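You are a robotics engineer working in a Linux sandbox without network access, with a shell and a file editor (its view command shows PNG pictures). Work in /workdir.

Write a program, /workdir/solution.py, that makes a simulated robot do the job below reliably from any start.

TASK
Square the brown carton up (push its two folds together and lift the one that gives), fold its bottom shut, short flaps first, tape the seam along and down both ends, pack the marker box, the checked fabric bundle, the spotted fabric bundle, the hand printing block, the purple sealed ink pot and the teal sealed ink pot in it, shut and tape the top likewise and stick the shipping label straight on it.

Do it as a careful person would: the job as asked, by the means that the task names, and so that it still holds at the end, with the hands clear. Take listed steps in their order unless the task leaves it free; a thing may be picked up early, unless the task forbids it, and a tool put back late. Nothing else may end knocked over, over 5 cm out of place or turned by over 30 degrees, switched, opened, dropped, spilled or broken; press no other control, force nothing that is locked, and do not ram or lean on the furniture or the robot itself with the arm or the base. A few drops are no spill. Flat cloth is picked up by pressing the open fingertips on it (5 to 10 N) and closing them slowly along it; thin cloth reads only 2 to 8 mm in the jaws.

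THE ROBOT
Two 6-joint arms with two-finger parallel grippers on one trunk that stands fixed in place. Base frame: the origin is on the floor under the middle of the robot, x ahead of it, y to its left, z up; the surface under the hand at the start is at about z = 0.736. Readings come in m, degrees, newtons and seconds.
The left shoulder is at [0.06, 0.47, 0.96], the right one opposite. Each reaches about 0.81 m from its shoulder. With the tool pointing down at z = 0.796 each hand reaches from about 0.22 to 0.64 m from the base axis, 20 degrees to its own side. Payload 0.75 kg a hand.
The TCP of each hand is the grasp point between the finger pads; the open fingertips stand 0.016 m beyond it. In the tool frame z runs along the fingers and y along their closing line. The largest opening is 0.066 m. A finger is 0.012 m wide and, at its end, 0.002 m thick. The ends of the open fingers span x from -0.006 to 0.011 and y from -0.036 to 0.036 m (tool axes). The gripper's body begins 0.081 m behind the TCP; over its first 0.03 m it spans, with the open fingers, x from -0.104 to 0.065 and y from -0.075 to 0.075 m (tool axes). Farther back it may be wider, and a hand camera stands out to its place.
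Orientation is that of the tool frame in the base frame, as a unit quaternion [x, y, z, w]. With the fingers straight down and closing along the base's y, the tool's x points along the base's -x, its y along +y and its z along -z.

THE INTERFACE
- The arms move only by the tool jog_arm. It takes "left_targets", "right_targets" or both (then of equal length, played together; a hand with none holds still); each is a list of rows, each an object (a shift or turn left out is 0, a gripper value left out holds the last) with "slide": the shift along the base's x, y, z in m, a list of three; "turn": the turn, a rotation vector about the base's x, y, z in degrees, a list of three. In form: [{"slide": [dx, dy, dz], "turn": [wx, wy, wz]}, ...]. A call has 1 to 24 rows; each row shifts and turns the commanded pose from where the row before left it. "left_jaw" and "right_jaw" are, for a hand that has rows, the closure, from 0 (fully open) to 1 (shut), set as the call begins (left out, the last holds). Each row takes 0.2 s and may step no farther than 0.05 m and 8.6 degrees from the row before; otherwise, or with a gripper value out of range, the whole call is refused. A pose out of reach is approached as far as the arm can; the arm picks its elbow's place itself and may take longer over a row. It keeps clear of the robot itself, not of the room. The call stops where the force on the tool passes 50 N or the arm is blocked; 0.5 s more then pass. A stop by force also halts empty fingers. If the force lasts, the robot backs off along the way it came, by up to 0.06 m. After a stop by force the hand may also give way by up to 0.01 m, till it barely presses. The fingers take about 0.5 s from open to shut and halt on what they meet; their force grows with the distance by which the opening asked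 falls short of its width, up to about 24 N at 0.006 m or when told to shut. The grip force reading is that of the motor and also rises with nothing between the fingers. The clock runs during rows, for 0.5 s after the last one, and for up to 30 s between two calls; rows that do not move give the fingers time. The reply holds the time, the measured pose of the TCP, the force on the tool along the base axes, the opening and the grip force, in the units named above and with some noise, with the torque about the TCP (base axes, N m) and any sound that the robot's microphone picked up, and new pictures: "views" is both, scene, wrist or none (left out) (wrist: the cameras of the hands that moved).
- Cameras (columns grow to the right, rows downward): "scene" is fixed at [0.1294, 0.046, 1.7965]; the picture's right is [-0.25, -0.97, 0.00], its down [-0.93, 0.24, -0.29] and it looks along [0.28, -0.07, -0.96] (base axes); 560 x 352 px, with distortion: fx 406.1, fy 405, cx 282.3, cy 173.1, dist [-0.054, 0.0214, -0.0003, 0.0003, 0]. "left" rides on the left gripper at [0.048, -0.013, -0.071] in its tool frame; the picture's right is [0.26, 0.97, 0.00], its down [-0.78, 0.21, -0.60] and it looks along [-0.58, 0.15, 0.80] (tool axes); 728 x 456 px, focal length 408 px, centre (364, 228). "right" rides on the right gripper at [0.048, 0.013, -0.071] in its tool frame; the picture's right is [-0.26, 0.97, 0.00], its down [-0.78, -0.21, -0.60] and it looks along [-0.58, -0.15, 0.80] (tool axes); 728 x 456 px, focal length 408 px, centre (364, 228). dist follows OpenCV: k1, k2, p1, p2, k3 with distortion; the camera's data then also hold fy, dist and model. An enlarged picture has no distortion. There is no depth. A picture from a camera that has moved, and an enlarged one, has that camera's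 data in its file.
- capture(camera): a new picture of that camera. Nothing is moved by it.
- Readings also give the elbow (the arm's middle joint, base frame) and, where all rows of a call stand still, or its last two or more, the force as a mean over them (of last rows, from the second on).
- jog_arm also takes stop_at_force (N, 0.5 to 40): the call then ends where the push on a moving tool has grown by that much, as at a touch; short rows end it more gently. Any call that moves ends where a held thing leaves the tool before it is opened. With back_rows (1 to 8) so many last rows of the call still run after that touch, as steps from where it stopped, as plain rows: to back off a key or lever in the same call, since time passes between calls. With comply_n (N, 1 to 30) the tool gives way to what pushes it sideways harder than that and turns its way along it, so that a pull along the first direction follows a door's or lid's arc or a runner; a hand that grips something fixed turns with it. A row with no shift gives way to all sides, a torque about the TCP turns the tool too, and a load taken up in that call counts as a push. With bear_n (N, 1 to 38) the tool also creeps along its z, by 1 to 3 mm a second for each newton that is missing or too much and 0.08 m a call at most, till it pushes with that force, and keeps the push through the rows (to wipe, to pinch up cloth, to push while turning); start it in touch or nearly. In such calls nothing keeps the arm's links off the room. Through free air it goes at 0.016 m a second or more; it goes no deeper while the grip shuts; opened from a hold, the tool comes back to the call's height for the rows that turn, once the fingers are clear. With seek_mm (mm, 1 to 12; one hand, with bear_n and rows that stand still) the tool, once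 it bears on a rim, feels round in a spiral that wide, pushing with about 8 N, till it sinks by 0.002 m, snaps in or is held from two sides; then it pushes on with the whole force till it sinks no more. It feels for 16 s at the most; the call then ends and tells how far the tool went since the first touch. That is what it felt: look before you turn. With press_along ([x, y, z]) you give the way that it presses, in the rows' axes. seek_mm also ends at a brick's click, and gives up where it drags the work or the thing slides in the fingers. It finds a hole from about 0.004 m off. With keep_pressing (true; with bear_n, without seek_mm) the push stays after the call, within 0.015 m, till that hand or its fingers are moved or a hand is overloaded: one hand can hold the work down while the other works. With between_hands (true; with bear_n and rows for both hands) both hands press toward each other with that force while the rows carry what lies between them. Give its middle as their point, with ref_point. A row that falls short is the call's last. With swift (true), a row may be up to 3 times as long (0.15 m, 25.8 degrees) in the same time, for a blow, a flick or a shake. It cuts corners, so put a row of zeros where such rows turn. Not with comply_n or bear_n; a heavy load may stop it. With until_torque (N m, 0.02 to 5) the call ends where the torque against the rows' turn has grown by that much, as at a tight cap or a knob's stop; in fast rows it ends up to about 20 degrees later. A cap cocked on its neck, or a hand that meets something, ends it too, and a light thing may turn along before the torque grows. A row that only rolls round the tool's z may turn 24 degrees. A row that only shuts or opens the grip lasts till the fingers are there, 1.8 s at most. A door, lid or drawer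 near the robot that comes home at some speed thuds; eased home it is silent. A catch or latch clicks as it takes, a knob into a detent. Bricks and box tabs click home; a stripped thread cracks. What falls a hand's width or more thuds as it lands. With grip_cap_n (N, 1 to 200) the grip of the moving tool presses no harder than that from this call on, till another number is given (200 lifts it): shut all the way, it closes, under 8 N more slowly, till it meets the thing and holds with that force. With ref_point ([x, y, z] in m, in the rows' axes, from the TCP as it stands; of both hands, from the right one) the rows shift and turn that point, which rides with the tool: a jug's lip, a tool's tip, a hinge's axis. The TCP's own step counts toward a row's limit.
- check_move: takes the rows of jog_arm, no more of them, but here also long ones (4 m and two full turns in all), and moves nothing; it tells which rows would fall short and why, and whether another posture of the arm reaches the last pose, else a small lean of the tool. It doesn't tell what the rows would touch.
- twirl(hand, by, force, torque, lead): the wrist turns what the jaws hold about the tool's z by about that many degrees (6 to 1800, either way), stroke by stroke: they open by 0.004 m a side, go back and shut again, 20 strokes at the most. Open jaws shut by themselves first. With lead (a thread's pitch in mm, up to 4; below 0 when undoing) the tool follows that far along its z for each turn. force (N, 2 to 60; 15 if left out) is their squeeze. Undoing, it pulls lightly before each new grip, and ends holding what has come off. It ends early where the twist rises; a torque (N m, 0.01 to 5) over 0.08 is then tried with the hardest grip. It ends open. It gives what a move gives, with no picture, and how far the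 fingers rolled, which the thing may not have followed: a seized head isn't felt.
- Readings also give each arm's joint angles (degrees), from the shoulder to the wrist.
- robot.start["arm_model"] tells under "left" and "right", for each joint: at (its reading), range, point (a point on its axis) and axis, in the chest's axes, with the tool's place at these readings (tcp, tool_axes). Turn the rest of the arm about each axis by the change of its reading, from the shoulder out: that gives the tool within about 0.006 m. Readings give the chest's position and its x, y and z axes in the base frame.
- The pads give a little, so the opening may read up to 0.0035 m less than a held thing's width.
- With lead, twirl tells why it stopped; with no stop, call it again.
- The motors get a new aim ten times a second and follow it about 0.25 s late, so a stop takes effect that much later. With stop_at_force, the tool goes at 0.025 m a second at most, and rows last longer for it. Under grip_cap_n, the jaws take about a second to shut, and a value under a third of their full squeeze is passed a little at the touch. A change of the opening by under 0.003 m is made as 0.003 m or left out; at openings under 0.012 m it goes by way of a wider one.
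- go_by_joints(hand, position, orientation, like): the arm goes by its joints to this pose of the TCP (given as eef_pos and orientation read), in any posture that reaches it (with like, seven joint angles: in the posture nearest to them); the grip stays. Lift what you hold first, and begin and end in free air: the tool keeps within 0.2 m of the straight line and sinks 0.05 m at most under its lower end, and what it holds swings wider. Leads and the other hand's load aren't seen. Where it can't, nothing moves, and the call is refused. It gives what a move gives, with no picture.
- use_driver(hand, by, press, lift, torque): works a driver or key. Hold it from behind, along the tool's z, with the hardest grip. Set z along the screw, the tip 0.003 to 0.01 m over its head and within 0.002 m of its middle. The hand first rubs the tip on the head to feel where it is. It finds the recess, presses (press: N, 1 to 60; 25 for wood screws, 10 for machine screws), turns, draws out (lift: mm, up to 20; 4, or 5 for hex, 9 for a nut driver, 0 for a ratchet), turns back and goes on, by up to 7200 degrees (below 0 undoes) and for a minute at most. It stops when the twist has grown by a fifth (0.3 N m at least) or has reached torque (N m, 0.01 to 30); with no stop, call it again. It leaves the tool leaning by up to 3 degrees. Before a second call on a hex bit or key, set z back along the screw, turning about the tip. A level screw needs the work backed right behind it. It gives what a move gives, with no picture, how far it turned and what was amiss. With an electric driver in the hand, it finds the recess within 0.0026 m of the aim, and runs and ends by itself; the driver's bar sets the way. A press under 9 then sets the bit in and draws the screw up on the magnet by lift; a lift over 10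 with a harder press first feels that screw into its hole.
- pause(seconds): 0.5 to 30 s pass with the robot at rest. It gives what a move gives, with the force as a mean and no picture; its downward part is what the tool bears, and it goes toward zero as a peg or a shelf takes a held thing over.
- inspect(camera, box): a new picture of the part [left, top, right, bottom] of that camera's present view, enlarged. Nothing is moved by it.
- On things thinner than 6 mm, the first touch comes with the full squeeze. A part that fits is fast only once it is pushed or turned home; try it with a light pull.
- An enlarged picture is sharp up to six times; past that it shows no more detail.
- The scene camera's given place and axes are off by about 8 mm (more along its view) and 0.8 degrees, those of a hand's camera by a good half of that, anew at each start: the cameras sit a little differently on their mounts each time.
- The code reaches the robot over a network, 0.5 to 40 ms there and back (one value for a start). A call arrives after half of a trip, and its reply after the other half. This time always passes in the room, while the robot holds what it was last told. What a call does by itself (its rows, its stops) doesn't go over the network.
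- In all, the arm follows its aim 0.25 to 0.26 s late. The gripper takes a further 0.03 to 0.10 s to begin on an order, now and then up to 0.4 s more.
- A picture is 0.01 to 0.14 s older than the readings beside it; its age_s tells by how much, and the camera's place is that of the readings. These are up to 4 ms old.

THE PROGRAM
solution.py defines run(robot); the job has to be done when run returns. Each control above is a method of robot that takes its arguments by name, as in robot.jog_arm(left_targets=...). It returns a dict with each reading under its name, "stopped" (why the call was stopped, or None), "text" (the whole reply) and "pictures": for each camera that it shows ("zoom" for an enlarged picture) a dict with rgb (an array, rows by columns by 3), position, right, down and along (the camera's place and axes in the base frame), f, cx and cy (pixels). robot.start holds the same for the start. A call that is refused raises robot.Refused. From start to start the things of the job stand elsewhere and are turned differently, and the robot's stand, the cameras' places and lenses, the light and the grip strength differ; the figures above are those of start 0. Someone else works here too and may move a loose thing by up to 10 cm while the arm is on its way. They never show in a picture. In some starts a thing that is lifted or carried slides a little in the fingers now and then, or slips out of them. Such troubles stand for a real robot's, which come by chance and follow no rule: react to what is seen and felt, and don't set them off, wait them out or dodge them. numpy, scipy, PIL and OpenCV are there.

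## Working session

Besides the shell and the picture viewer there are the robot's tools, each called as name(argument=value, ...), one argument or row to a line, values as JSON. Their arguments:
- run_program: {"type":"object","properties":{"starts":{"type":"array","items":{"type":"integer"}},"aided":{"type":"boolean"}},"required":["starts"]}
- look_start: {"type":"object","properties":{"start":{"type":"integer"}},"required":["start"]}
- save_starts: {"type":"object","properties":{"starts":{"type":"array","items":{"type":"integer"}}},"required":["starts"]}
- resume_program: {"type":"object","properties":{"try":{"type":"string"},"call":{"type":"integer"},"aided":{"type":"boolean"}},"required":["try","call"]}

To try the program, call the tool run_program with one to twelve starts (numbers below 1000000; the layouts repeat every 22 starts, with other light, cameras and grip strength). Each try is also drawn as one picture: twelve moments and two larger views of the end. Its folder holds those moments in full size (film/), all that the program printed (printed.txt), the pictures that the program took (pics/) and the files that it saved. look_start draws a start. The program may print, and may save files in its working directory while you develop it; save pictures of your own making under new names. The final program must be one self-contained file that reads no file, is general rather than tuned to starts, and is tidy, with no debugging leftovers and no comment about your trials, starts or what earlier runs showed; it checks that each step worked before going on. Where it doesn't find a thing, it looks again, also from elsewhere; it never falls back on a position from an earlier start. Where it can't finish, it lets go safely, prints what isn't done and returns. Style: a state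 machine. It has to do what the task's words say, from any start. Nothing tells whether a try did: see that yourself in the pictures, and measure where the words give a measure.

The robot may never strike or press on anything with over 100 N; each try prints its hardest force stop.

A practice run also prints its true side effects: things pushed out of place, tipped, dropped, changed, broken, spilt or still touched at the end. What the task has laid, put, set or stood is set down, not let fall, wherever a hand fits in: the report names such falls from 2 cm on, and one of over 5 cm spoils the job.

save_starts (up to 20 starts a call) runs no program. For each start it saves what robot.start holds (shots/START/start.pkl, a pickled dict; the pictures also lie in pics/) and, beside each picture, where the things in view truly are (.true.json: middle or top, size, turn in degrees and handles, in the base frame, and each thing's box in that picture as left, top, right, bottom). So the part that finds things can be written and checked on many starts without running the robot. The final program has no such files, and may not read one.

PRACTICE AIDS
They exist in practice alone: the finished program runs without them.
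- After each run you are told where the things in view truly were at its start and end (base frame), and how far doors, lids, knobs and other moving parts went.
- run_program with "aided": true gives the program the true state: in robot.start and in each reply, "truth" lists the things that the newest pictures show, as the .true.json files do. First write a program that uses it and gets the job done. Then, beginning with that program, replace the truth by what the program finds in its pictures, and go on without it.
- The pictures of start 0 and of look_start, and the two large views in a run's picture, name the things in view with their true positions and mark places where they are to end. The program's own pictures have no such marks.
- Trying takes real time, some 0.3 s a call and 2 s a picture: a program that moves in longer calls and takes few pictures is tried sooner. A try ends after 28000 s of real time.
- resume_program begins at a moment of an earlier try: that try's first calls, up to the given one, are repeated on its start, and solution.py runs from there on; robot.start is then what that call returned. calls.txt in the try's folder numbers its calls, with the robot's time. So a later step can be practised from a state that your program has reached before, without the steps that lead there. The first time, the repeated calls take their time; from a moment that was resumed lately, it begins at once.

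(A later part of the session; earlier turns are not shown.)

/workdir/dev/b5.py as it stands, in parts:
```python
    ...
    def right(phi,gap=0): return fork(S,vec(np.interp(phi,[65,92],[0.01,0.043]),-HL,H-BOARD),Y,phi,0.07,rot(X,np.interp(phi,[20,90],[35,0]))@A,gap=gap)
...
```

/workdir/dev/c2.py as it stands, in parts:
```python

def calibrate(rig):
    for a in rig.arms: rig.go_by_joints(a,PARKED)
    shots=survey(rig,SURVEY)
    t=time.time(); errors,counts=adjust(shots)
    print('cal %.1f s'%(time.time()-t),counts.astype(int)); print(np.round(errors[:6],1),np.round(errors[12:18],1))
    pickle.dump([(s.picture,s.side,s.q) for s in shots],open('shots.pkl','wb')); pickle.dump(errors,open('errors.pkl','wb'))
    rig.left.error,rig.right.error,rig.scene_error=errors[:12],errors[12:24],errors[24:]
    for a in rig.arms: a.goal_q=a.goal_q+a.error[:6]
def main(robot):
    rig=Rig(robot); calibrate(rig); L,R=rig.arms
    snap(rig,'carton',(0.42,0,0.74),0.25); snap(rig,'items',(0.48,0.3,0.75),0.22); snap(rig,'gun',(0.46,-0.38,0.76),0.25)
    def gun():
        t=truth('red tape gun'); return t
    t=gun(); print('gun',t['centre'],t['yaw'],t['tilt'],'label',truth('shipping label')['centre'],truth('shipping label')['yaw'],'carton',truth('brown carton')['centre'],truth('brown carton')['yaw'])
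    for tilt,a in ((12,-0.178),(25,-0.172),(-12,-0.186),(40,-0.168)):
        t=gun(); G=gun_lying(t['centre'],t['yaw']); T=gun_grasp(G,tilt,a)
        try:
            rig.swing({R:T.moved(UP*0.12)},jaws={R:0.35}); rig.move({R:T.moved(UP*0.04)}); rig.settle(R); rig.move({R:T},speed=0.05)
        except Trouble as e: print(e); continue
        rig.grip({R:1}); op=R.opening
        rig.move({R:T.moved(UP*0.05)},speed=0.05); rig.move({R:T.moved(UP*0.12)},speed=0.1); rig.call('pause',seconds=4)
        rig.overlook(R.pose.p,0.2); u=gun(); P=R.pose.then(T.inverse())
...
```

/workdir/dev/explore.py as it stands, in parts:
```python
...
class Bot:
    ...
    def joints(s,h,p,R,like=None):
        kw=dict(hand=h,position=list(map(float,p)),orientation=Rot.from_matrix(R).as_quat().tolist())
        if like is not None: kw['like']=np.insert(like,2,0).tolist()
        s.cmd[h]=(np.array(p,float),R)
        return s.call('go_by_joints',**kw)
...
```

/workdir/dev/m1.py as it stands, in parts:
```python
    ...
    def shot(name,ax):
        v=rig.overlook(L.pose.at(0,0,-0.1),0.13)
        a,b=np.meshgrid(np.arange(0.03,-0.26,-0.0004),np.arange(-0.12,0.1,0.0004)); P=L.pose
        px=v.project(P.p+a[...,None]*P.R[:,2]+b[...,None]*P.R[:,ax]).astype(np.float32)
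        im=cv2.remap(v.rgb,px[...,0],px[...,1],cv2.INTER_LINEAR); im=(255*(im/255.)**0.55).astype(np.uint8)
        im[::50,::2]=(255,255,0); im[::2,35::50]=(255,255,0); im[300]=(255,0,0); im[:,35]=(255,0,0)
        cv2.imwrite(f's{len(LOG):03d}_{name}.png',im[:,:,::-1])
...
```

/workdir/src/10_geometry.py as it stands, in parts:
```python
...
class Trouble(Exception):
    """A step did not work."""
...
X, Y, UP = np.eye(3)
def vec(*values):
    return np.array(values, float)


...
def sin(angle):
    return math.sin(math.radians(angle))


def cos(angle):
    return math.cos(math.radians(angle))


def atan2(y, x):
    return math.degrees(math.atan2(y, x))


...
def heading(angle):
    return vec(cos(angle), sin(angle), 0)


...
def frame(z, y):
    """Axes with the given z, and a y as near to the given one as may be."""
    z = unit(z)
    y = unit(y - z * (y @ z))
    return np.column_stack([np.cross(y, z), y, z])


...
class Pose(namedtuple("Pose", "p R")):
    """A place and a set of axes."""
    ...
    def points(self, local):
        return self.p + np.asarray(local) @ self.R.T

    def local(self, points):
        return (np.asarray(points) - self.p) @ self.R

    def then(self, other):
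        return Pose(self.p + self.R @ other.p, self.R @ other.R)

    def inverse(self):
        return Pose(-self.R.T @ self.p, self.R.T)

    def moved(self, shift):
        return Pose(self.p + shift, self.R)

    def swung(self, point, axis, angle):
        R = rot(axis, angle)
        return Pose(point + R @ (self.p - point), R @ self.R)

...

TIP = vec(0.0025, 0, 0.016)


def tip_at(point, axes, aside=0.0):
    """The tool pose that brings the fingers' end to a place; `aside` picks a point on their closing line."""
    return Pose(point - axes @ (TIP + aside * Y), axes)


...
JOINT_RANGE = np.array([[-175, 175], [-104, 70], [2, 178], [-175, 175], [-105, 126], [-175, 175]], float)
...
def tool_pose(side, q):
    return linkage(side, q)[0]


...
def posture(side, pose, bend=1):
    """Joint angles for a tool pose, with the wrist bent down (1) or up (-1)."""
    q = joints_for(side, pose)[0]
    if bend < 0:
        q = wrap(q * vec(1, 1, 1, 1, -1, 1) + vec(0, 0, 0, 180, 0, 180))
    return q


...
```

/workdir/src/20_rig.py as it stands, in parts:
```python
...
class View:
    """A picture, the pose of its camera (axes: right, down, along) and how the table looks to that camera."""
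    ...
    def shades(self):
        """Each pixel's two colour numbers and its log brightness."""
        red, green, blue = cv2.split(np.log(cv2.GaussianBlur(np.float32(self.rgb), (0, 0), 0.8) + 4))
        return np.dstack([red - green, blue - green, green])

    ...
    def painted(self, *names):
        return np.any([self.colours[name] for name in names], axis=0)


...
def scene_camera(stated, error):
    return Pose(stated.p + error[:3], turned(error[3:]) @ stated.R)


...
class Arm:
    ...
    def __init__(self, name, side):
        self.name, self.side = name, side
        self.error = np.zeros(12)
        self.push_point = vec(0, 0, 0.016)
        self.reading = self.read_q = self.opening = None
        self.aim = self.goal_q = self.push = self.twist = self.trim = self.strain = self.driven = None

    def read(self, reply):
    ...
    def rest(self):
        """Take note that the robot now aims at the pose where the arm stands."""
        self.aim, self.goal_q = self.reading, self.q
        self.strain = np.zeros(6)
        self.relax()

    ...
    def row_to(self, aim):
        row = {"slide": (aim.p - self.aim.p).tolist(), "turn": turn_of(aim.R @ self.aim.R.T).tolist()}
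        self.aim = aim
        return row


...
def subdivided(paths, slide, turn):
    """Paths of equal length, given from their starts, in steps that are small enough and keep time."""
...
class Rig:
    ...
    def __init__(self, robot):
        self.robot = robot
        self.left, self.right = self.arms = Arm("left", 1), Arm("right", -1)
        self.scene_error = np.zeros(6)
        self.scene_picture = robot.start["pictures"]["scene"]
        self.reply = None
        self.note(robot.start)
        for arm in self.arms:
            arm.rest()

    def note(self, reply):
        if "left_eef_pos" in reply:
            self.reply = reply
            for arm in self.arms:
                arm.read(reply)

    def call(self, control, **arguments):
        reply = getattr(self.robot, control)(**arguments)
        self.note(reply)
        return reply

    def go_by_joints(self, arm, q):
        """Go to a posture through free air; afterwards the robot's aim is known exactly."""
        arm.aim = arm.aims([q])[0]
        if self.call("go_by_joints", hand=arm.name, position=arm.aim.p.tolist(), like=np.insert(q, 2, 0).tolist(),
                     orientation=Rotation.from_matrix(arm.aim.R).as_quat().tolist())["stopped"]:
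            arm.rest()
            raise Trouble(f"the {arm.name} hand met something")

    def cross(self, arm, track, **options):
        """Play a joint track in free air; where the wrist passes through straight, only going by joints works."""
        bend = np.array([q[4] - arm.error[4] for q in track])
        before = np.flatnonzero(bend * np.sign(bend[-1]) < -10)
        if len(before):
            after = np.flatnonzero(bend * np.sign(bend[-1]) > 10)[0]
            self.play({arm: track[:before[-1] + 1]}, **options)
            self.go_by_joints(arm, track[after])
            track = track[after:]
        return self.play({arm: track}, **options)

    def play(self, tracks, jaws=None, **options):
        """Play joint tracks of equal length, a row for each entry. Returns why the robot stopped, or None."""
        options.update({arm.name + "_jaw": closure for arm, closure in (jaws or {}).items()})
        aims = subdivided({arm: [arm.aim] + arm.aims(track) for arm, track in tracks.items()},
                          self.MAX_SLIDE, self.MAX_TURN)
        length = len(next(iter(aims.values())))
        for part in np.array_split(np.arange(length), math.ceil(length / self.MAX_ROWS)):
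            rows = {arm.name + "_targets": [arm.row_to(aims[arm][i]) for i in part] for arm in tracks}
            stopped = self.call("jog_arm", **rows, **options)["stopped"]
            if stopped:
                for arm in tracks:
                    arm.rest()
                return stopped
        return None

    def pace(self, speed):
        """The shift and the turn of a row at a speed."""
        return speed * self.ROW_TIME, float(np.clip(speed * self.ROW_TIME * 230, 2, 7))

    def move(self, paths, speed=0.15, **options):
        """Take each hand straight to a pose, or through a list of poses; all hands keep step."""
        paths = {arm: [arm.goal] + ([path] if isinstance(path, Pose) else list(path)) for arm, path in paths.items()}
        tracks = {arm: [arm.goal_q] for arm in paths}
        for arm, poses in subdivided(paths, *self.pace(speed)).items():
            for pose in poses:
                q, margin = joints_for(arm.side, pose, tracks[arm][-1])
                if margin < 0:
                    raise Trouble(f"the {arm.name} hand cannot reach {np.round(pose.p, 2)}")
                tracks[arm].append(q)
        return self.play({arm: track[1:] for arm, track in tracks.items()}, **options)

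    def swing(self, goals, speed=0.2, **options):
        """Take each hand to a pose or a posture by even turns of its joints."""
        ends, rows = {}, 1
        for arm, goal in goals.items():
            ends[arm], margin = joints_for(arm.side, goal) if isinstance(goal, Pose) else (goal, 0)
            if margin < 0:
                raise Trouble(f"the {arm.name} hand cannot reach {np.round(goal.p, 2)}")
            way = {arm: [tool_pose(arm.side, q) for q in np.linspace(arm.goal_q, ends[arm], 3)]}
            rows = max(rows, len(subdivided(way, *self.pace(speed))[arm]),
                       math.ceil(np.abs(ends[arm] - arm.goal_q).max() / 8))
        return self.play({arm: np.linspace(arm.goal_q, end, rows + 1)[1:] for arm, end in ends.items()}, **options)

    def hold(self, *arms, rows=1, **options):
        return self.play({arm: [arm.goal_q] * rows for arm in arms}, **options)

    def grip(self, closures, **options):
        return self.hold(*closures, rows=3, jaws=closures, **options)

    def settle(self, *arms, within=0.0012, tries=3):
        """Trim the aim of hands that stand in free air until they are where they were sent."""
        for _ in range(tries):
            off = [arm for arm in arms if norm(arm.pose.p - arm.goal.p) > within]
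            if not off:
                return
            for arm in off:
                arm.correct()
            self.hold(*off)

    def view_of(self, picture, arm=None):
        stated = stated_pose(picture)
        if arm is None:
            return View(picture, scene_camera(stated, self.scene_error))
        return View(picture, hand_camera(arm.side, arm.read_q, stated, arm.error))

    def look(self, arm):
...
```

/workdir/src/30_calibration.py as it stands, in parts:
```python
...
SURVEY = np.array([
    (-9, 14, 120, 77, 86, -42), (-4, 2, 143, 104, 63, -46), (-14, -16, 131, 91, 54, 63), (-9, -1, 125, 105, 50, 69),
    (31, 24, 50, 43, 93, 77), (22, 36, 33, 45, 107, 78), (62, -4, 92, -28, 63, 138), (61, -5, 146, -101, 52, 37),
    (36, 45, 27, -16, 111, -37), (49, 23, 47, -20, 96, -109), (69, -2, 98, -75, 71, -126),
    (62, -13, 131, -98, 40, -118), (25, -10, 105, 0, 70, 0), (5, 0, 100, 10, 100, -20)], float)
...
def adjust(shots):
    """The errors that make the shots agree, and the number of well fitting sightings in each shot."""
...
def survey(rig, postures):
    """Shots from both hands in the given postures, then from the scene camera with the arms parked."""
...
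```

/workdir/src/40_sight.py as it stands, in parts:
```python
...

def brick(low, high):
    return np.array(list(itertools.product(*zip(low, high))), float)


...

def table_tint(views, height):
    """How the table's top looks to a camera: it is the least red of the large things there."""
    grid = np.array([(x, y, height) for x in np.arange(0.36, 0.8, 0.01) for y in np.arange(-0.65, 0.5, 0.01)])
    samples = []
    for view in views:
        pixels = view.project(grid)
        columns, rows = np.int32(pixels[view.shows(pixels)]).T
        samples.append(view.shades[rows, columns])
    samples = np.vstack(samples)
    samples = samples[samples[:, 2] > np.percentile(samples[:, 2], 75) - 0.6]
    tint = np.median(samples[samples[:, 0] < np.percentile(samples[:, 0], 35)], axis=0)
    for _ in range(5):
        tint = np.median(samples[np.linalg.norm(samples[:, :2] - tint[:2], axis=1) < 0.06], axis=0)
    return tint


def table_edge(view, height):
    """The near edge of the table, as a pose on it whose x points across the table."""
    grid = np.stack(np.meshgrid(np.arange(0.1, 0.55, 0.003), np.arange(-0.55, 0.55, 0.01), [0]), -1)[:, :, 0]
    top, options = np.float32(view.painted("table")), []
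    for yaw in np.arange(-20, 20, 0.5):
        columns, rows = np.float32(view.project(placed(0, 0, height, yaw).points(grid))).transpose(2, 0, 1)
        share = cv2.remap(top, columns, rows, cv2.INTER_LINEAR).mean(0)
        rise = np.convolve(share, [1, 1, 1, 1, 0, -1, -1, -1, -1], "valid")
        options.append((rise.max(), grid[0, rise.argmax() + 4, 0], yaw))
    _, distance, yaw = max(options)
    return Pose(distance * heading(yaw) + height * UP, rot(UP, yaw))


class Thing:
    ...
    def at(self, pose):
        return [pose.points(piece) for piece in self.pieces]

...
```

View /workdir/tmp/m.png

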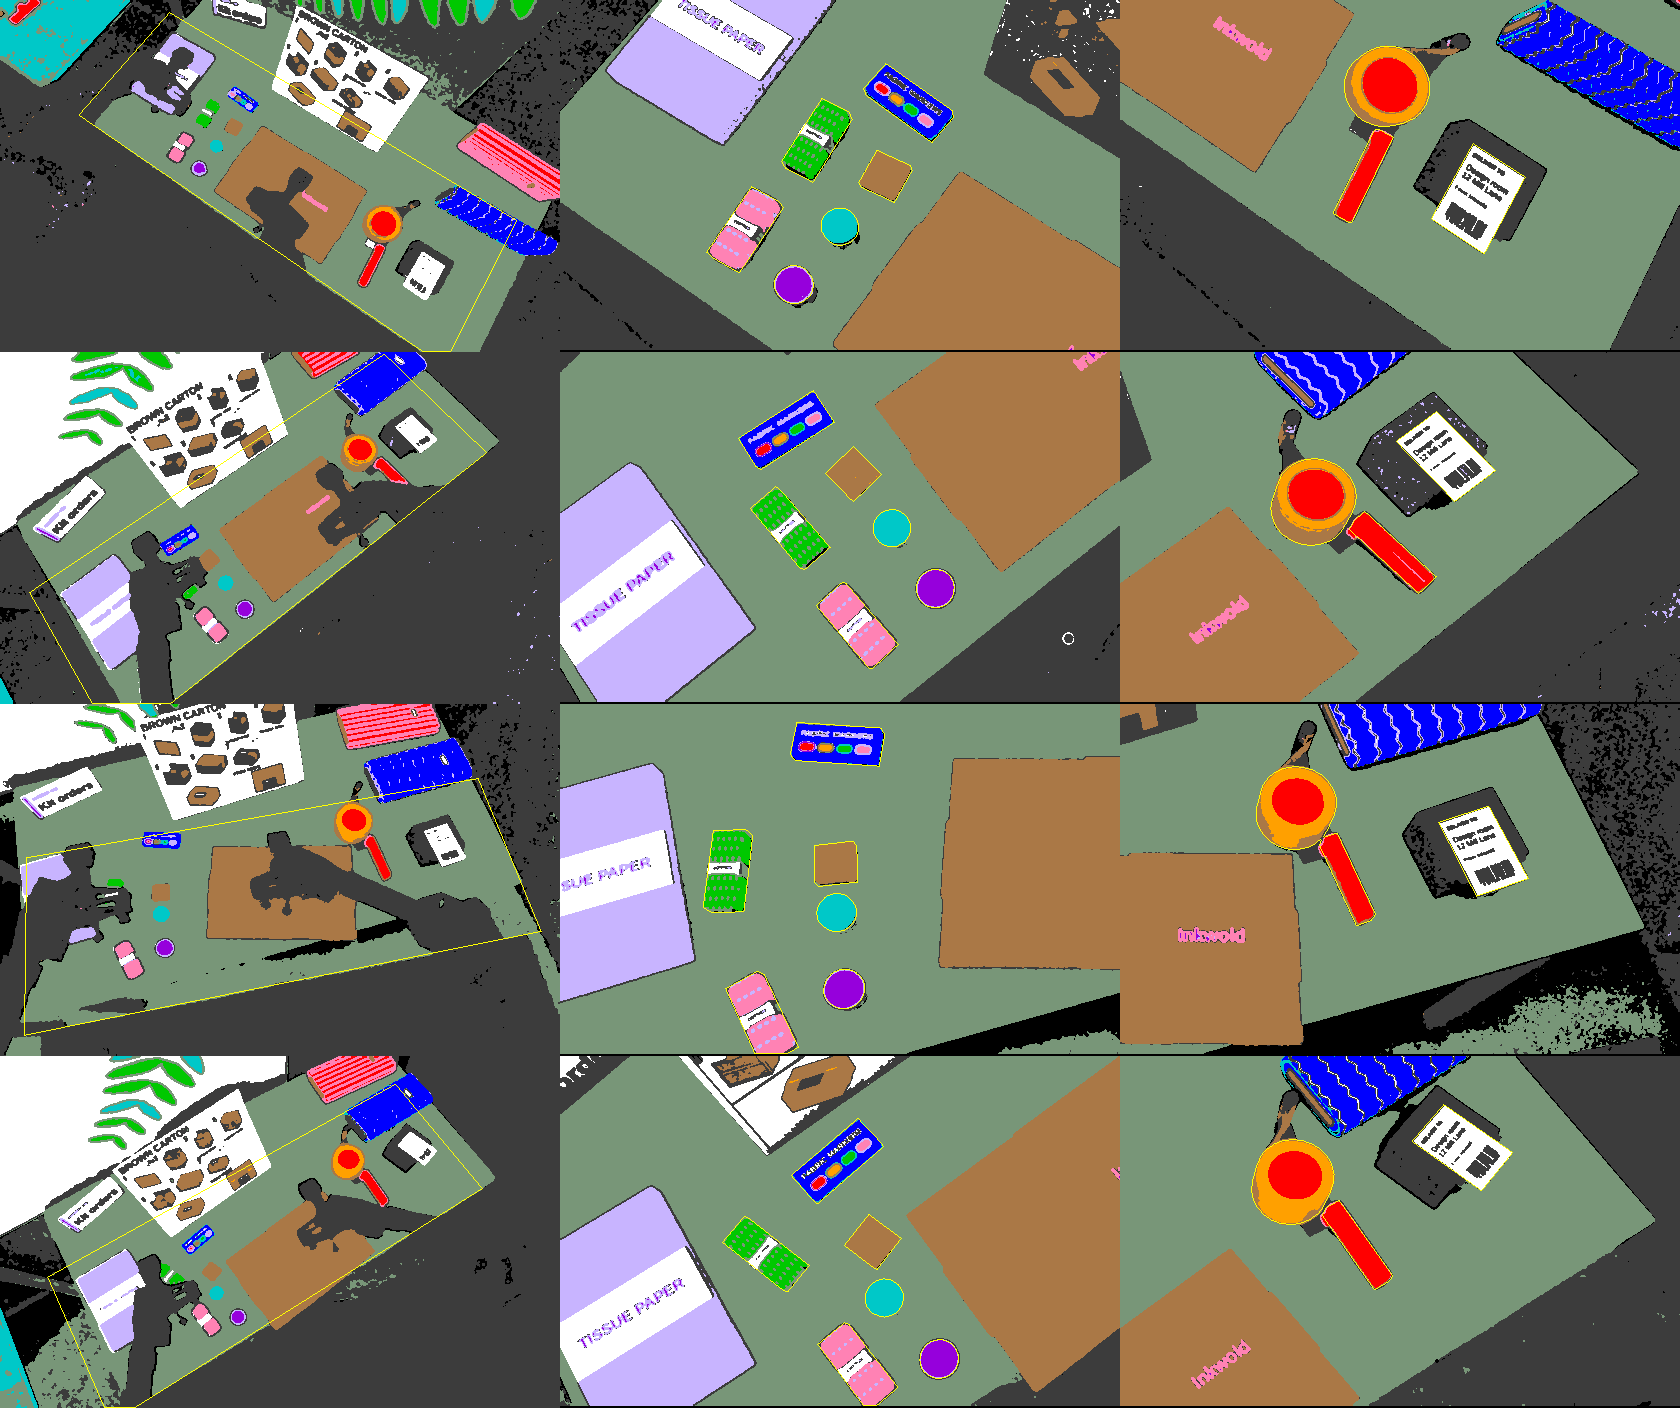

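```bash
cd /workdir; sed -n '/^def wall/,$p' runs/023_start0/solution.py; tail -22 runs/023_start0/printed.txt | cut -c1-120; tail -12 runs/031_start0/printed.txt | cut -c1-150;  tail -32 runs/047_start0/printed.txt | cut -c1-120 | head -24
```

```text
def wall():
    w=[x['now'] if 'back' not in x['name'] else 180-x['now'] for x in truths() if x['name'].endswith('wall')]; return w[0] if w else -1
def straddle(K,u,th,gap=0,lift=0):
    be=atan2(0.17*sin(th),0.24+0.17*cos(th)); al=th-be
    h=np.interp(th,[2,20],[0,1]); b2=be*h; a2=th-b2
    out=[]
    for inw,corner,up,lo in ((-u,K+0.24*(u*cos(b2)+UP*sin(b2)),a2,b2),(u,K+0.17*(-u*cos(a2)+UP*sin(a2)),b2,a2)):
        de=np.interp(th,[2,45,90],[12,14,25]); t=up+de
        s1=np.interp(th,[22,45],[0,1])*0.066*sin(de)/sin(th)
        off=np.interp(th,[22,45],[0,0.0035])
        tip=corner+(inw*cos(lo)-UP*sin(lo))*s1+(-inw*sin(lo)-UP*cos(lo))*off-inw*gap+UP*(lift+np.interp(th,[2,20],[0.0012 if inw[1]>0 else -0.0012,0]))
        if s1>0: tip=tip-inw*off*(1/sin(th/2)-0)*0
        sg=np.sign(inw[1])
        out.append(tip_at(tip,frame(inw*sin(t)-UP*cos(t),(inw*cos(t)+UP*sin(t))*sg),x=0.0025,y=-0.033*sg))
    return out
def main(robot):
    rig=Rig(robot); load_cal(rig,0); L,R=rig.arms
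    for a in rig.arms: rig.go_by_joints(a,PARKED)
    c=truth('brown carton'); C=np.array(c['centre']); C[2]=c['foot_top_z'][0]
    v=heading(c['yaw']+90-0.4); u=np.cross(UP,v)
    K=C-v*0.005-u*0.12+UP*0.0035
    def stat():
        t=truth('brown carton')
        print(len(LOG),'th',np.round(state),'true',wall(),t['centre'],t['yaw'],t['tilt'],'dist %.3f %.3f'%(norm(L.pose.p-R.pose.p),norm(L.goal.p-R.goal.p)))
    state=[2,0]
    def go(th,f,n=3):
        for k,s in enumerate(np.linspace(state,[th,f],n+1)[1:]):
            a,b=straddle(K,u,s[0]); L.push=-u*s[1]; R.push=u*s[1]
            rig.move({L:a,R:b},speed=0.06,**({'views':'scene'} if k==n-1 else {}))
        state[:]=th,f; stat()
    a,b=straddle(K,u,2,0.006)
    rig.swing({L:a.moved(UP*0.12),R:b.moved(UP*0.12)},jaws={L:0,R:0})
    rig.move({L:a.moved(UP*0.01),R:b.moved(UP*0.01)},speed=0.1); rig.settle(L,R)
    rig.move({L:a,R:b},speed=0.03)
    a,b=straddle(K,u,2,-0.002); rig.move({L:a,R:b},speed=0.02)
    go(2,19); go(10,19); go(22,10)
    if wall()<10: return
    go(45,4); snap(rig,'a',K+UP*0.1); go(70,4); 
    for top in (95,115,135):
        go(top,4); snap(rig,'a',K+UP*0.1)
        for th in range(top-15,30,-15):
            go(th,0,1)
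            if wall()>th+8: snap(rig,'b',K+UP*0.1); break
        go(state[0],4)
    L.push=R.push=np.zeros(3)
    rig.move({R:R.goal.moved(-u*0.08+UP*0.02),L:L.goal.moved(u*0.08+UP*0.02)},speed=0.05,views='scene'); stat()
    rig.call('pause',seconds=10); snap(rig,'free',K+UP*0.1); stat()
30 th [80  0] true 75.8 [0.455, 0.033, 0.794] -92.0 28 dist 0.328 0.281
31 th [65  0] true 59.5 [0.454, 0.038, 0.784] -91.0 23 dist 0.343 0.296
32 th [50  0] true 41.5 [0.453, 0.043, 0.773] -91.0 17 dist 0.355 0.305
33 th [35  0] true 30.6 [0.445, 0.044, 0.764] -91.0 13 dist 0.357 0.324
36 th [35  4] true 30.2 [0.444, 0.044, 0.764] -91.0 13 dist 0.356 0.324
39 th [115   4] true 115.0 [0.456, 0.02, 0.814] -94.0 40 dist 0.258 0.224
41 th [100   0] true 102.0 [0.456, 0.023, 0.809] -94.0 37 dist 0.284 0.252
42 th [85  0] true 82.6 [0.454, 0.029, 0.798] -92.0 30 dist 0.318 0.274
43 th [70  0] true 64.1 [0.452, 0.034, 0.787] -90.0 24 dist 0.340 0.292
44 th [55  0] true 46.1 [0.451, 0.039, 0.777] -90.0 19 dist 0.353 0.303
45 th [40  0] true 34.0 [0.448, 0.042, 0.767] -90.0 14 dist 0.356 0.315
48 th [40  4] true 33.9 [0.448, 0.042, 0.767] -90.0 14 dist 0.355 0.315
51 th [135   4] true 132.1 [0.457, 0.015, 0.816] -94.0 41 dist 0.219 0.180
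53 th [120   0] true 120.9 [0.457, 0.014, 0.817] -94.0 42 dist 0.244 0.214
54 th [105   0] true 108.1 [0.458, 0.018, 0.812] -95.0 38 dist 0.271 0.243
55 th [90  0] true 92.1 [0.456, 0.024, 0.802] -93.0 33 dist 0.302 0.268
56 th [75  0] true 71.7 [0.453, 0.03, 0.79] -91.0 26 dist 0.331 0.287
57 th [60  0] true 53.3 [0.453, 0.034, 0.781] -91.0 21 dist 0.348 0.300
58 th [45  0] true 38.4 [0.453, 0.038, 0.77] -91.0 16 dist 0.354 0.307
61 th [45  4] true 37.8 [0.453, 0.038, 0.769] -91.0 15 dist 0.354 0.307
62 th [45  4] true 36.4 [0.439, 0.047, 0.738] -90.0 0 dist 0.468 0.467
64 th [45  4] true 36.4 [0.439, 0.047, 0.738] -90.0 0 dist 0.469 0.467
68  th -1 [0.439, 0.047, 0.738] -90.0 0 
[ 67.6649  -8.5462 145.6145  62.0514 -35.8435  63.6967] 32.38554727837558
 69 gbj r [ 0.297 -0.169  0.964] e [ 1.3 -1.4 -0.6] [-0.1  0.3 -0.1] F [ 3. -0.  4.] op 66.0
 75 grip r [ 0.34  -0.142  0.841] e [ 1.9 -1.6 -1. ] [-0.3  0.2 -0.3] F [-3. -4.  6.] op 4.4
75  th 18.19999999999999 [0.437, 0.067, 0.757] -92.0 10 rb=-1 bb=-11 bt=-0 fb=0 lb=0
79  th 58.5 [0.381, -0.015, 0.838] -84.0 48 bb=-4 rb=-1 bt=-0 fb=0 rt=1
[ 35.   3. 108.  32.  27.  91.] [ 35.   3. 108.  32.  27.  91.]
81  th 52.3 [0.356, -0.005, 0.87] -70.0 80 bb=-1 rb=-1 bt=-0 rt=-1 fb=0
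[29. 41. 46. 29. 83. 93.] [29. 41. 45. 29. 84. 92.]
84  th 46.19999999999999 [0.341, 0.001, 0.872] -66.0 87 bb=-0 rb=-1 bt=-0 rt=-1 fb=0
 84 down r [ 0.518 -0.101  0.979] e [ 0.3 -0.9 -1.5] [-0.   0.2  0.2] F [-2. -2.  3.] op 2.6
[('brown carton back wall', [0.505, -0.053, 0.877]), ('brown carton right wall', [0.472, -0.137, 0.875])] [ 0.497  -0.0541  0.872 ]
107 55 0.70 [ 1.  1. -6.] [ 1.  1. -1.]
108 72 0.58 [ 2.  2. -5.] [ 2. -1. -0.]
109 88 0.50 [ 0. -1. -0.] [ 2. -2. -1.]
111 again th 89.1 [0.312, -0.13, 0.872] -76.0 90 bb=2 lb=88 rb=-1 fb=-0
    box [ 2. -2.] 0
112 pinch l [ 0.459 -0.011  0.94 ] e [ 0.1 -0.5 -0.5] [ 0.4 -0.5 -0.1] F [-4.  3.  1.] op 2.9
113 pinch th 88.4 [0.312, -0.127, 0.872] -76.0 90 bb=1 lb=84 rb=-1 bt=0
    box [ 2. -0.] 0
119 15 1.17 [-1. -2.  0.] [-1. -1. -0.]
120 30 1.24 [-1.  1. -1.] [-0. -1.  0.]
121 45 1.18 [-0. -1. -2.] [-0. -1.  0.]
122 second th 87.7 [0.31, -0.124, 0.873] -77.0 90 rb=47 bb=-1 lb=83 fb=-0
    box [1. 0.] -1
123 60 1.14 [ 1. -2. -4.] [ 0. -1.  0.]
124 75 1.02 [ 1. -5. -2.] [-0. -1. -0.]
125 89 0.97 [ 4. -6.  2.] [ 1. -0. -1.]
127 both th 87.7 [0.31, -0.124, 0.872] -77.0 90 rb=86 bb=-1 lb=83 fb=-0
    box [1. 0.] -1
Traceback (most recent call last):
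  File "solution.py", line 660, in run
```

```bash
cd /workdir; python3 - <<'E'
p='/workdir/src/20_rig.py'; s=open(p).read()
s=s.replace('''        self.push_point = vec(0, 0, 0.016)
        self.reading = self.read_q = self.opening = None
''','''        self.push_point = TIP
        self.reading = self.read_q = self.opening = self.tint = self.table = None
''')
s=s.replace('''        self.scene_error = np.zeros(6)
''','''        self.scene_error, self.scene_tint = np.zeros(6), None
''')
a=s.index('    def call(self'); b=s.index('    def pace')
s=s[:a]+'''    def call(self, control, **arguments):
        try:
            reply = getattr(self.robot, control)(**arguments)
        except self.robot.Refused as refusal:
            raise Trouble(f"{control} was refused: {refusal}") from refusal
        self.note(reply)
        return reply

    def drive(self, arms, control, **arguments):
        """A call that moves arms. Where it is cut short, they are left aiming at where they stand."""
        try:
            reply = self.call(control, **arguments)
            if reply["stopped"] or "out of reach" in reply["text"]:
                raise Trouble(reply["stopped"] or "a pose was out of reach")
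        except Trouble:
            for arm in arms:
                arm.rest()
            raise

    def heard(self, sound):
        return sound in (self.reply.get("heard") or "")

    def go_by_joints(self, arm, q):
        """Go to a posture through free air; afterwards the robot's aim is known exactly."""
        arm.aim = arm.aims([q])[0]
        self.drive([arm], "go_by_joints", hand=arm.name, position=arm.aim.p.tolist(), like=np.insert(q, 2, 0).tolist(),
                   orientation=Rotation.from_matrix(arm.aim.R).as_quat().tolist())

    def cross(self, arm, track, **options):
        """Play a joint track in free air; where the wrist passes through straight, only going by joints works."""
        track = np.vstack([arm.goal_q, track])
        bend = track[:, 4] * np.sign(track[-1, 4])
        if bend.min() < 0:
            before = max(np.flatnonzero(bend < -12), default=0)
            after = min(np.flatnonzero(bend > 12), default=len(track) - 1)
            self.play({arm: track[:before + 1]}, **options)
            self.go_by_joints(arm, track[after])
            track = track[after:]
        self.play({arm: track}, **options)

    def play(self, tracks, jaws=None, **options):
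        """Play joint tracks of equal length, a row for each entry; `jaws` gives openings."""
        options.update({arm.name + "_jaw": 1 - opening / WIDE for arm, opening in (jaws or {}).items()})
        aims = subdivided({arm: [arm.aim] + arm.aims(track) for arm, track in tracks.items()},
                          self.MAX_SLIDE, self.MAX_TURN)
        length = len(next(iter(aims.values())))
        for part in np.array_split(np.arange(length), math.ceil(length / self.MAX_ROWS)):
            rows = {arm.name + "_targets": [arm.row_to(aims[arm][i]) for i in part] for arm in tracks}
            self.drive(tracks, "jog_arm", **rows, **options)

'''+s[b:]
a=s.index('        return self.play({arm: track[1:]'); b=s.index('    def settle')
s=s[:a]+'''        self.play({arm: track[1:] for arm, track in tracks.items()}, **options)

    def swing(self, postures, speed=0.2, **options):
        """Take each arm to a posture by even turns of its joints."""
        rows = 1
        for arm, q in postures.items():
            if (q < JOINT_RANGE[:, 0]).any() or (q > JOINT_RANGE[:, 1]).any() or q[2] < 20:
                raise Trouble(f"the {arm.name} arm cannot take the posture {np.round(q)}")
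            way = {arm: [tool_pose(arm.side, q) for q in np.linspace(arm.goal_q, q, 3)]}
            rows = max(rows, len(subdivided(way, *self.pace(speed))[arm]), math.ceil(np.abs(q - arm.goal_q).max() / 8))
        tracks = {arm: np.linspace(arm.goal_q, q, rows + 1)[1:] for arm, q in postures.items()}
        if all(q[4] * arm.goal_q[4] > 0 for arm, q in postures.items()):
            self.play(tracks, **options)
        else:
            for arm, track in tracks.items():
                self.cross(arm, track, **options)

    def hold(self, *arms, rows=1, **options):
        self.play({arm: [arm.goal_q] * rows for arm in arms}, **options)

    def grip(self, openings, **options):
        self.hold(*openings, rows=3, jaws=openings, **options)

'''+s[b:]
s=s.replace("return View(picture, scene_camera(stated, self.scene_error))","return View(picture, scene_camera(stated, self.scene_error), self.scene_tint)")
s=s.replace("stated, arm.error))\n","stated, arm.error), arm.tint)\n")
s=s.replace("for arm, opening in (jaws or {}).items()})","for arm, opening in (jaws or {}).items() if arm in tracks})")
open(p,'w').write(s)

p='/workdir/src/10_geometry.py'; s=open(p).read()
s=s.replace("TIP = vec(0.0025, 0, 0.016)\n","TIP = vec(0.0025, 0, 0.016)\nWIDE, SHUT = 0.066, 0.0\n")
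open(p,'w').write(s)

p='/workdir/src/40_sight.py'; s=open(p).read()
s=s.replace('''    top, options = np.float32(view.painted("table")), []''','''    top, options = np.float32(view.painted("table") * np.exp(2 * view.shades[..., 2])), []''')
s=s.replace('''        share = cv2.remap(top, columns, rows, cv2.INTER_LINEAR).mean(0)
        rise = np.convolve(share,''','''        profile = cv2.remap(top, columns, rows, cv2.INTER_LINEAR).mean(0)
        rise = np.convolve(profile,''')
open(p,'w').write(s)

p='/workdir/src/30_calibration.py'; s=open(p).read()
s+='''

def calibrate(rig):
    """Find and apply the errors, and learn how the table looks to each camera. Returns the views taken."""
    shots = survey(rig, SURVEY)
    errors, sightings = adjust(shots)
    if np.median(sightings) < 30:
        shots += survey(rig, SURVEY + vec(4, -3, 0, 6, -4, 10))
        errors, sightings = adjust(shots)
    if np.median(sightings) < 15:
        raise Trouble("the cameras' pictures do not fit together")
    for arm, error in zip(rig.arms, errors[:24].reshape(2, 12)):
        arm.goal_q, arm.error = arm.goal_q + error[:6] - arm.error[:6], error
    rig.scene_error = errors[24:]
    views = {side: [shot.view(errors) for shot in shots if shot.side == side] for side in (1, -1, 0)}
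    rig.left.tint, rig.right.tint, rig.scene_tint = tints = [table_tint(group) for group in views.values()]
    for group, tint in zip(views.values(), tints):
        for view in group:
            view.tint = tint
    return views[1] + views[-1]
'''
open(p,'w').write(s)
p='/workdir/src/40_sight.py'; s=open(p).read()
s=s.replace("def table_tint(views, height):","def table_tint(views):").replace("(x, y, height) for x in","(x, y, TABLE) for x in")
s=s.replace("def brick(low","TABLE = 0.736\n\n\ndef brick(low")
open(p,'w').write(s)
E
cat > src/50_carton.py <<'E'


# -------------------------------------------------------------- the carton
# Its frame has the origin in the middle of the end that it stands on, x toward the back wall, y along the seam
# toward the left wall and z up the walls. `corner` is the angle between its walls: 2 when flat, 90 when square.

HALF_LONG, HALF_WIDE, WALL, FLAP, BOARD = 0.12, 0.085, 0.101, 0.0855, 0.0035
TUBE = WALL + 2 * FLAP
CARD = ("card", "tape")
LEFT, RIGHT, BACK, FRONT = range(4)


def lying(x, y, table, yaw, corner):
    """The frame of a carton that lies on its front wall, its middle over (x, y) and its bottom toward the robot."""
    away = heading(yaw)
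    return Pose(vec(x, y, table + BOARD + HALF_WIDE * sin(corner)) + away * TUBE / 2,
                np.column_stack([UP, np.cross(UP, away), -away]))


class Flap:
    """One of the four upper flaps; its fold is 0 when it stands in line with its wall and 90 when it is shut."""

    def __init__(self, hinge, inward, up, half_length):
        self.hinge, self.inward, self.up, self.half_length = hinge, inward, up, half_length
        self.axis = np.cross(up, inward)

    def outward(self, fold):
        return self.up * sin(fold) - self.inward * cos(fold)

    def point(self, fold, radius, along):
        """A point of its outer face."""
        return (self.hinge + self.axis * along + radius * (self.up * cos(fold) + self.inward * sin(fold))
                + BOARD * self.outward(fold))

    def sheet(self, fold, length):
        outer = [self.point(fold, radius, along) for radius in (0, length) for along in (-self.half_length, self.half_length)]
        return np.vstack([outer, outer - BOARD * self.outward(fold)])

    def torque(self, fold):
        """About what it takes to crease it (N m)."""
        return np.interp(fold, [0, 5, 22, 55, 75, 90], [0, 1.8, 3.2, 3.9, 3.9, 3.2]) * self.half_length


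class Carton(namedtuple("Carton", "pose corner upright")):
    """The carton as it was last seen; it is upright once it stands on its shut bottom."""

    @property
    def rim(self):
        return WALL + (BOARD if self.upright else FLAP)

    @property
    def lid(self):
        """The frame in the middle of the shut flaps' upper face."""
        return self.pose.moved((self.rim + 0.0015) * UP)

    @property
    def middle(self):
        return self.pose.at(0, 0, (self.rim + FLAP) / 2)

    @property
    def squared(self):
        """The carton as it would stand if it were squared up while its back wall is held."""
        shift = HALF_WIDE * (heading(self.corner - 90) - X)
        return Carton(self.pose.moved(self.pose.R @ shift), 90, self.upright)

    @property
    def flaps(self):
        across = heading(self.corner - 90)
        ends = [(sign * HALF_LONG * Y - BOARD * UP, -sign * heading(self.corner), HALF_WIDE) for sign in (1, -1)]
        sides = [(sign * HALF_WIDE * across, -sign * X, HALF_LONG) for sign in (1, -1)]
        return [Flap(self.pose.at(*(hinge + self.rim * UP)), self.pose.R @ inward, self.pose.R[:, 2], half_length)
                for hinge, inward, half_length in ends + sides]

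    def pieces(self, folds=(0, 0, 0, 0)):
        pieces = [flap.sheet(fold, FLAP) for flap, fold in zip(self.flaps, folds)]
        walls = [flap.sheet(0, -self.pose.local(flap.hinge)[2]) for flap in self.flaps]
        return pieces + ([np.vstack(walls)] if self.upright else walls)


def straddle(crease, yaw, corner, gap=0.0):
    """Tool poses (left, right) in which the open jaws straddle the two folds of a carton that rests on a crease."""
    left = heading(yaw + 90)
    front = atan2(HALF_WIDE * sin(corner), HALF_LONG + HALF_WIDE * cos(corner)) * np.interp(corner, [2, 20], [0, 1])
    front += np.interp(corner, [70, 120], [0, 8])
    end = corner - front
    spread = np.interp(corner, [2, 45, 90], [12, 14, 25])
    seated = np.interp(corner, [22, 45], [0, 1])
    poses = []
    for side, length, lower, upper in ((1, 2 * HALF_LONG, front, end), (-1, 2 * HALF_WIDE, end, front)):
        out, tilt = side * left, upper + spread
        rising, under = out * cos(lower) + UP * sin(lower), out * sin(lower) - UP * cos(lower)
        tip = (crease + rising * (length - seated * WIDE * sin(spread) / sin(corner)) + under * seated * BOARD
               + out * gap - side * UP * np.interp(corner, [2, 20], [0.0012, 0]))
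        axes = frame(-out * sin(tilt) - UP * cos(tilt), left * cos(tilt) - side * UP * sin(tilt))
        poses.append(tip_at(tip, axes, side * WIDE / 2))
    return poses


def back_pinch(bend):
    """The right hand's pose on the back flap of the open tube, in the carton's frame, with that flap bent in."""
    axes = frame(vec(0, sin(30), -cos(30)), X)
    return tip_at(vec(HALF_WIDE + BOARD / 2, -0.04, TUBE - 0.04), axes).swung(vec(HALF_WIDE, 0, WALL + FLAP), Y, -bend)


def standing_track(q, start, end):
    """The right arm's joint track that turns the pinched tube from one frame to another, just clear of the table."""
    corners = np.vstack(Carton(Pose(HALF_WIDE * (X - heading(-46)), np.eye(3)), 44, False).pieces())
    middle, final, track = corners.mean(0), posture(-1, end.moved(0.012 * UP).then(back_pinch(8))), []
    for done in np.linspace(0, 1, 37)[1:]:
        even = q + (final - q) * done
        held = back_pinch(np.interp(done, [0, 0.3, 1], [-18, 10, 8])).inverse()
        wanted = start.at(*middle) * (1 - done) + end.at(*middle) * done
        wanted[2] = end.p[2] + np.interp(done, [0, 0.2, 0.5, 1], [0, 0, 0.018, 0.012])

        def miss(arm_joints):
            tube = tool_pose(-1, np.r_[arm_joints, even[3:]]).then(held)
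            return np.r_[tube.at(*middle)[:2], tube.points(corners)[:, 2].min()] - wanted

        track.append(np.r_[optimize.least_squares(miss, even[:3]).x, even[3:]])
    return track


def touching(point, outward, axes, aside=0.0):
    """The tool pose in which the edge of a fingertip rests on a face at a point."""
    return tip_at(point + outward * (np.abs(outward @ axes) @ vec(0.006, 0.0012, 0)), axes, aside)


class Stroke(namedtuple("Stroke", "arm flap radius along axes aside", defaults=[0.0])):
    """How a fingertip folds a flap: where it touches the flap, and how the hand is held."""

    def point(self, fold):
        return self.flap.point(fold, self.radius, self.along)

    def pose(self, fold, gap=0.0):
        outward = self.flap.outward(fold)
        return touching(self.point(fold) + gap * outward, outward, self.axes, self.aside)

    def force(self, fold):
        return self.flap.torque(fold) / self.radius
E
```

```text
(no output)
```

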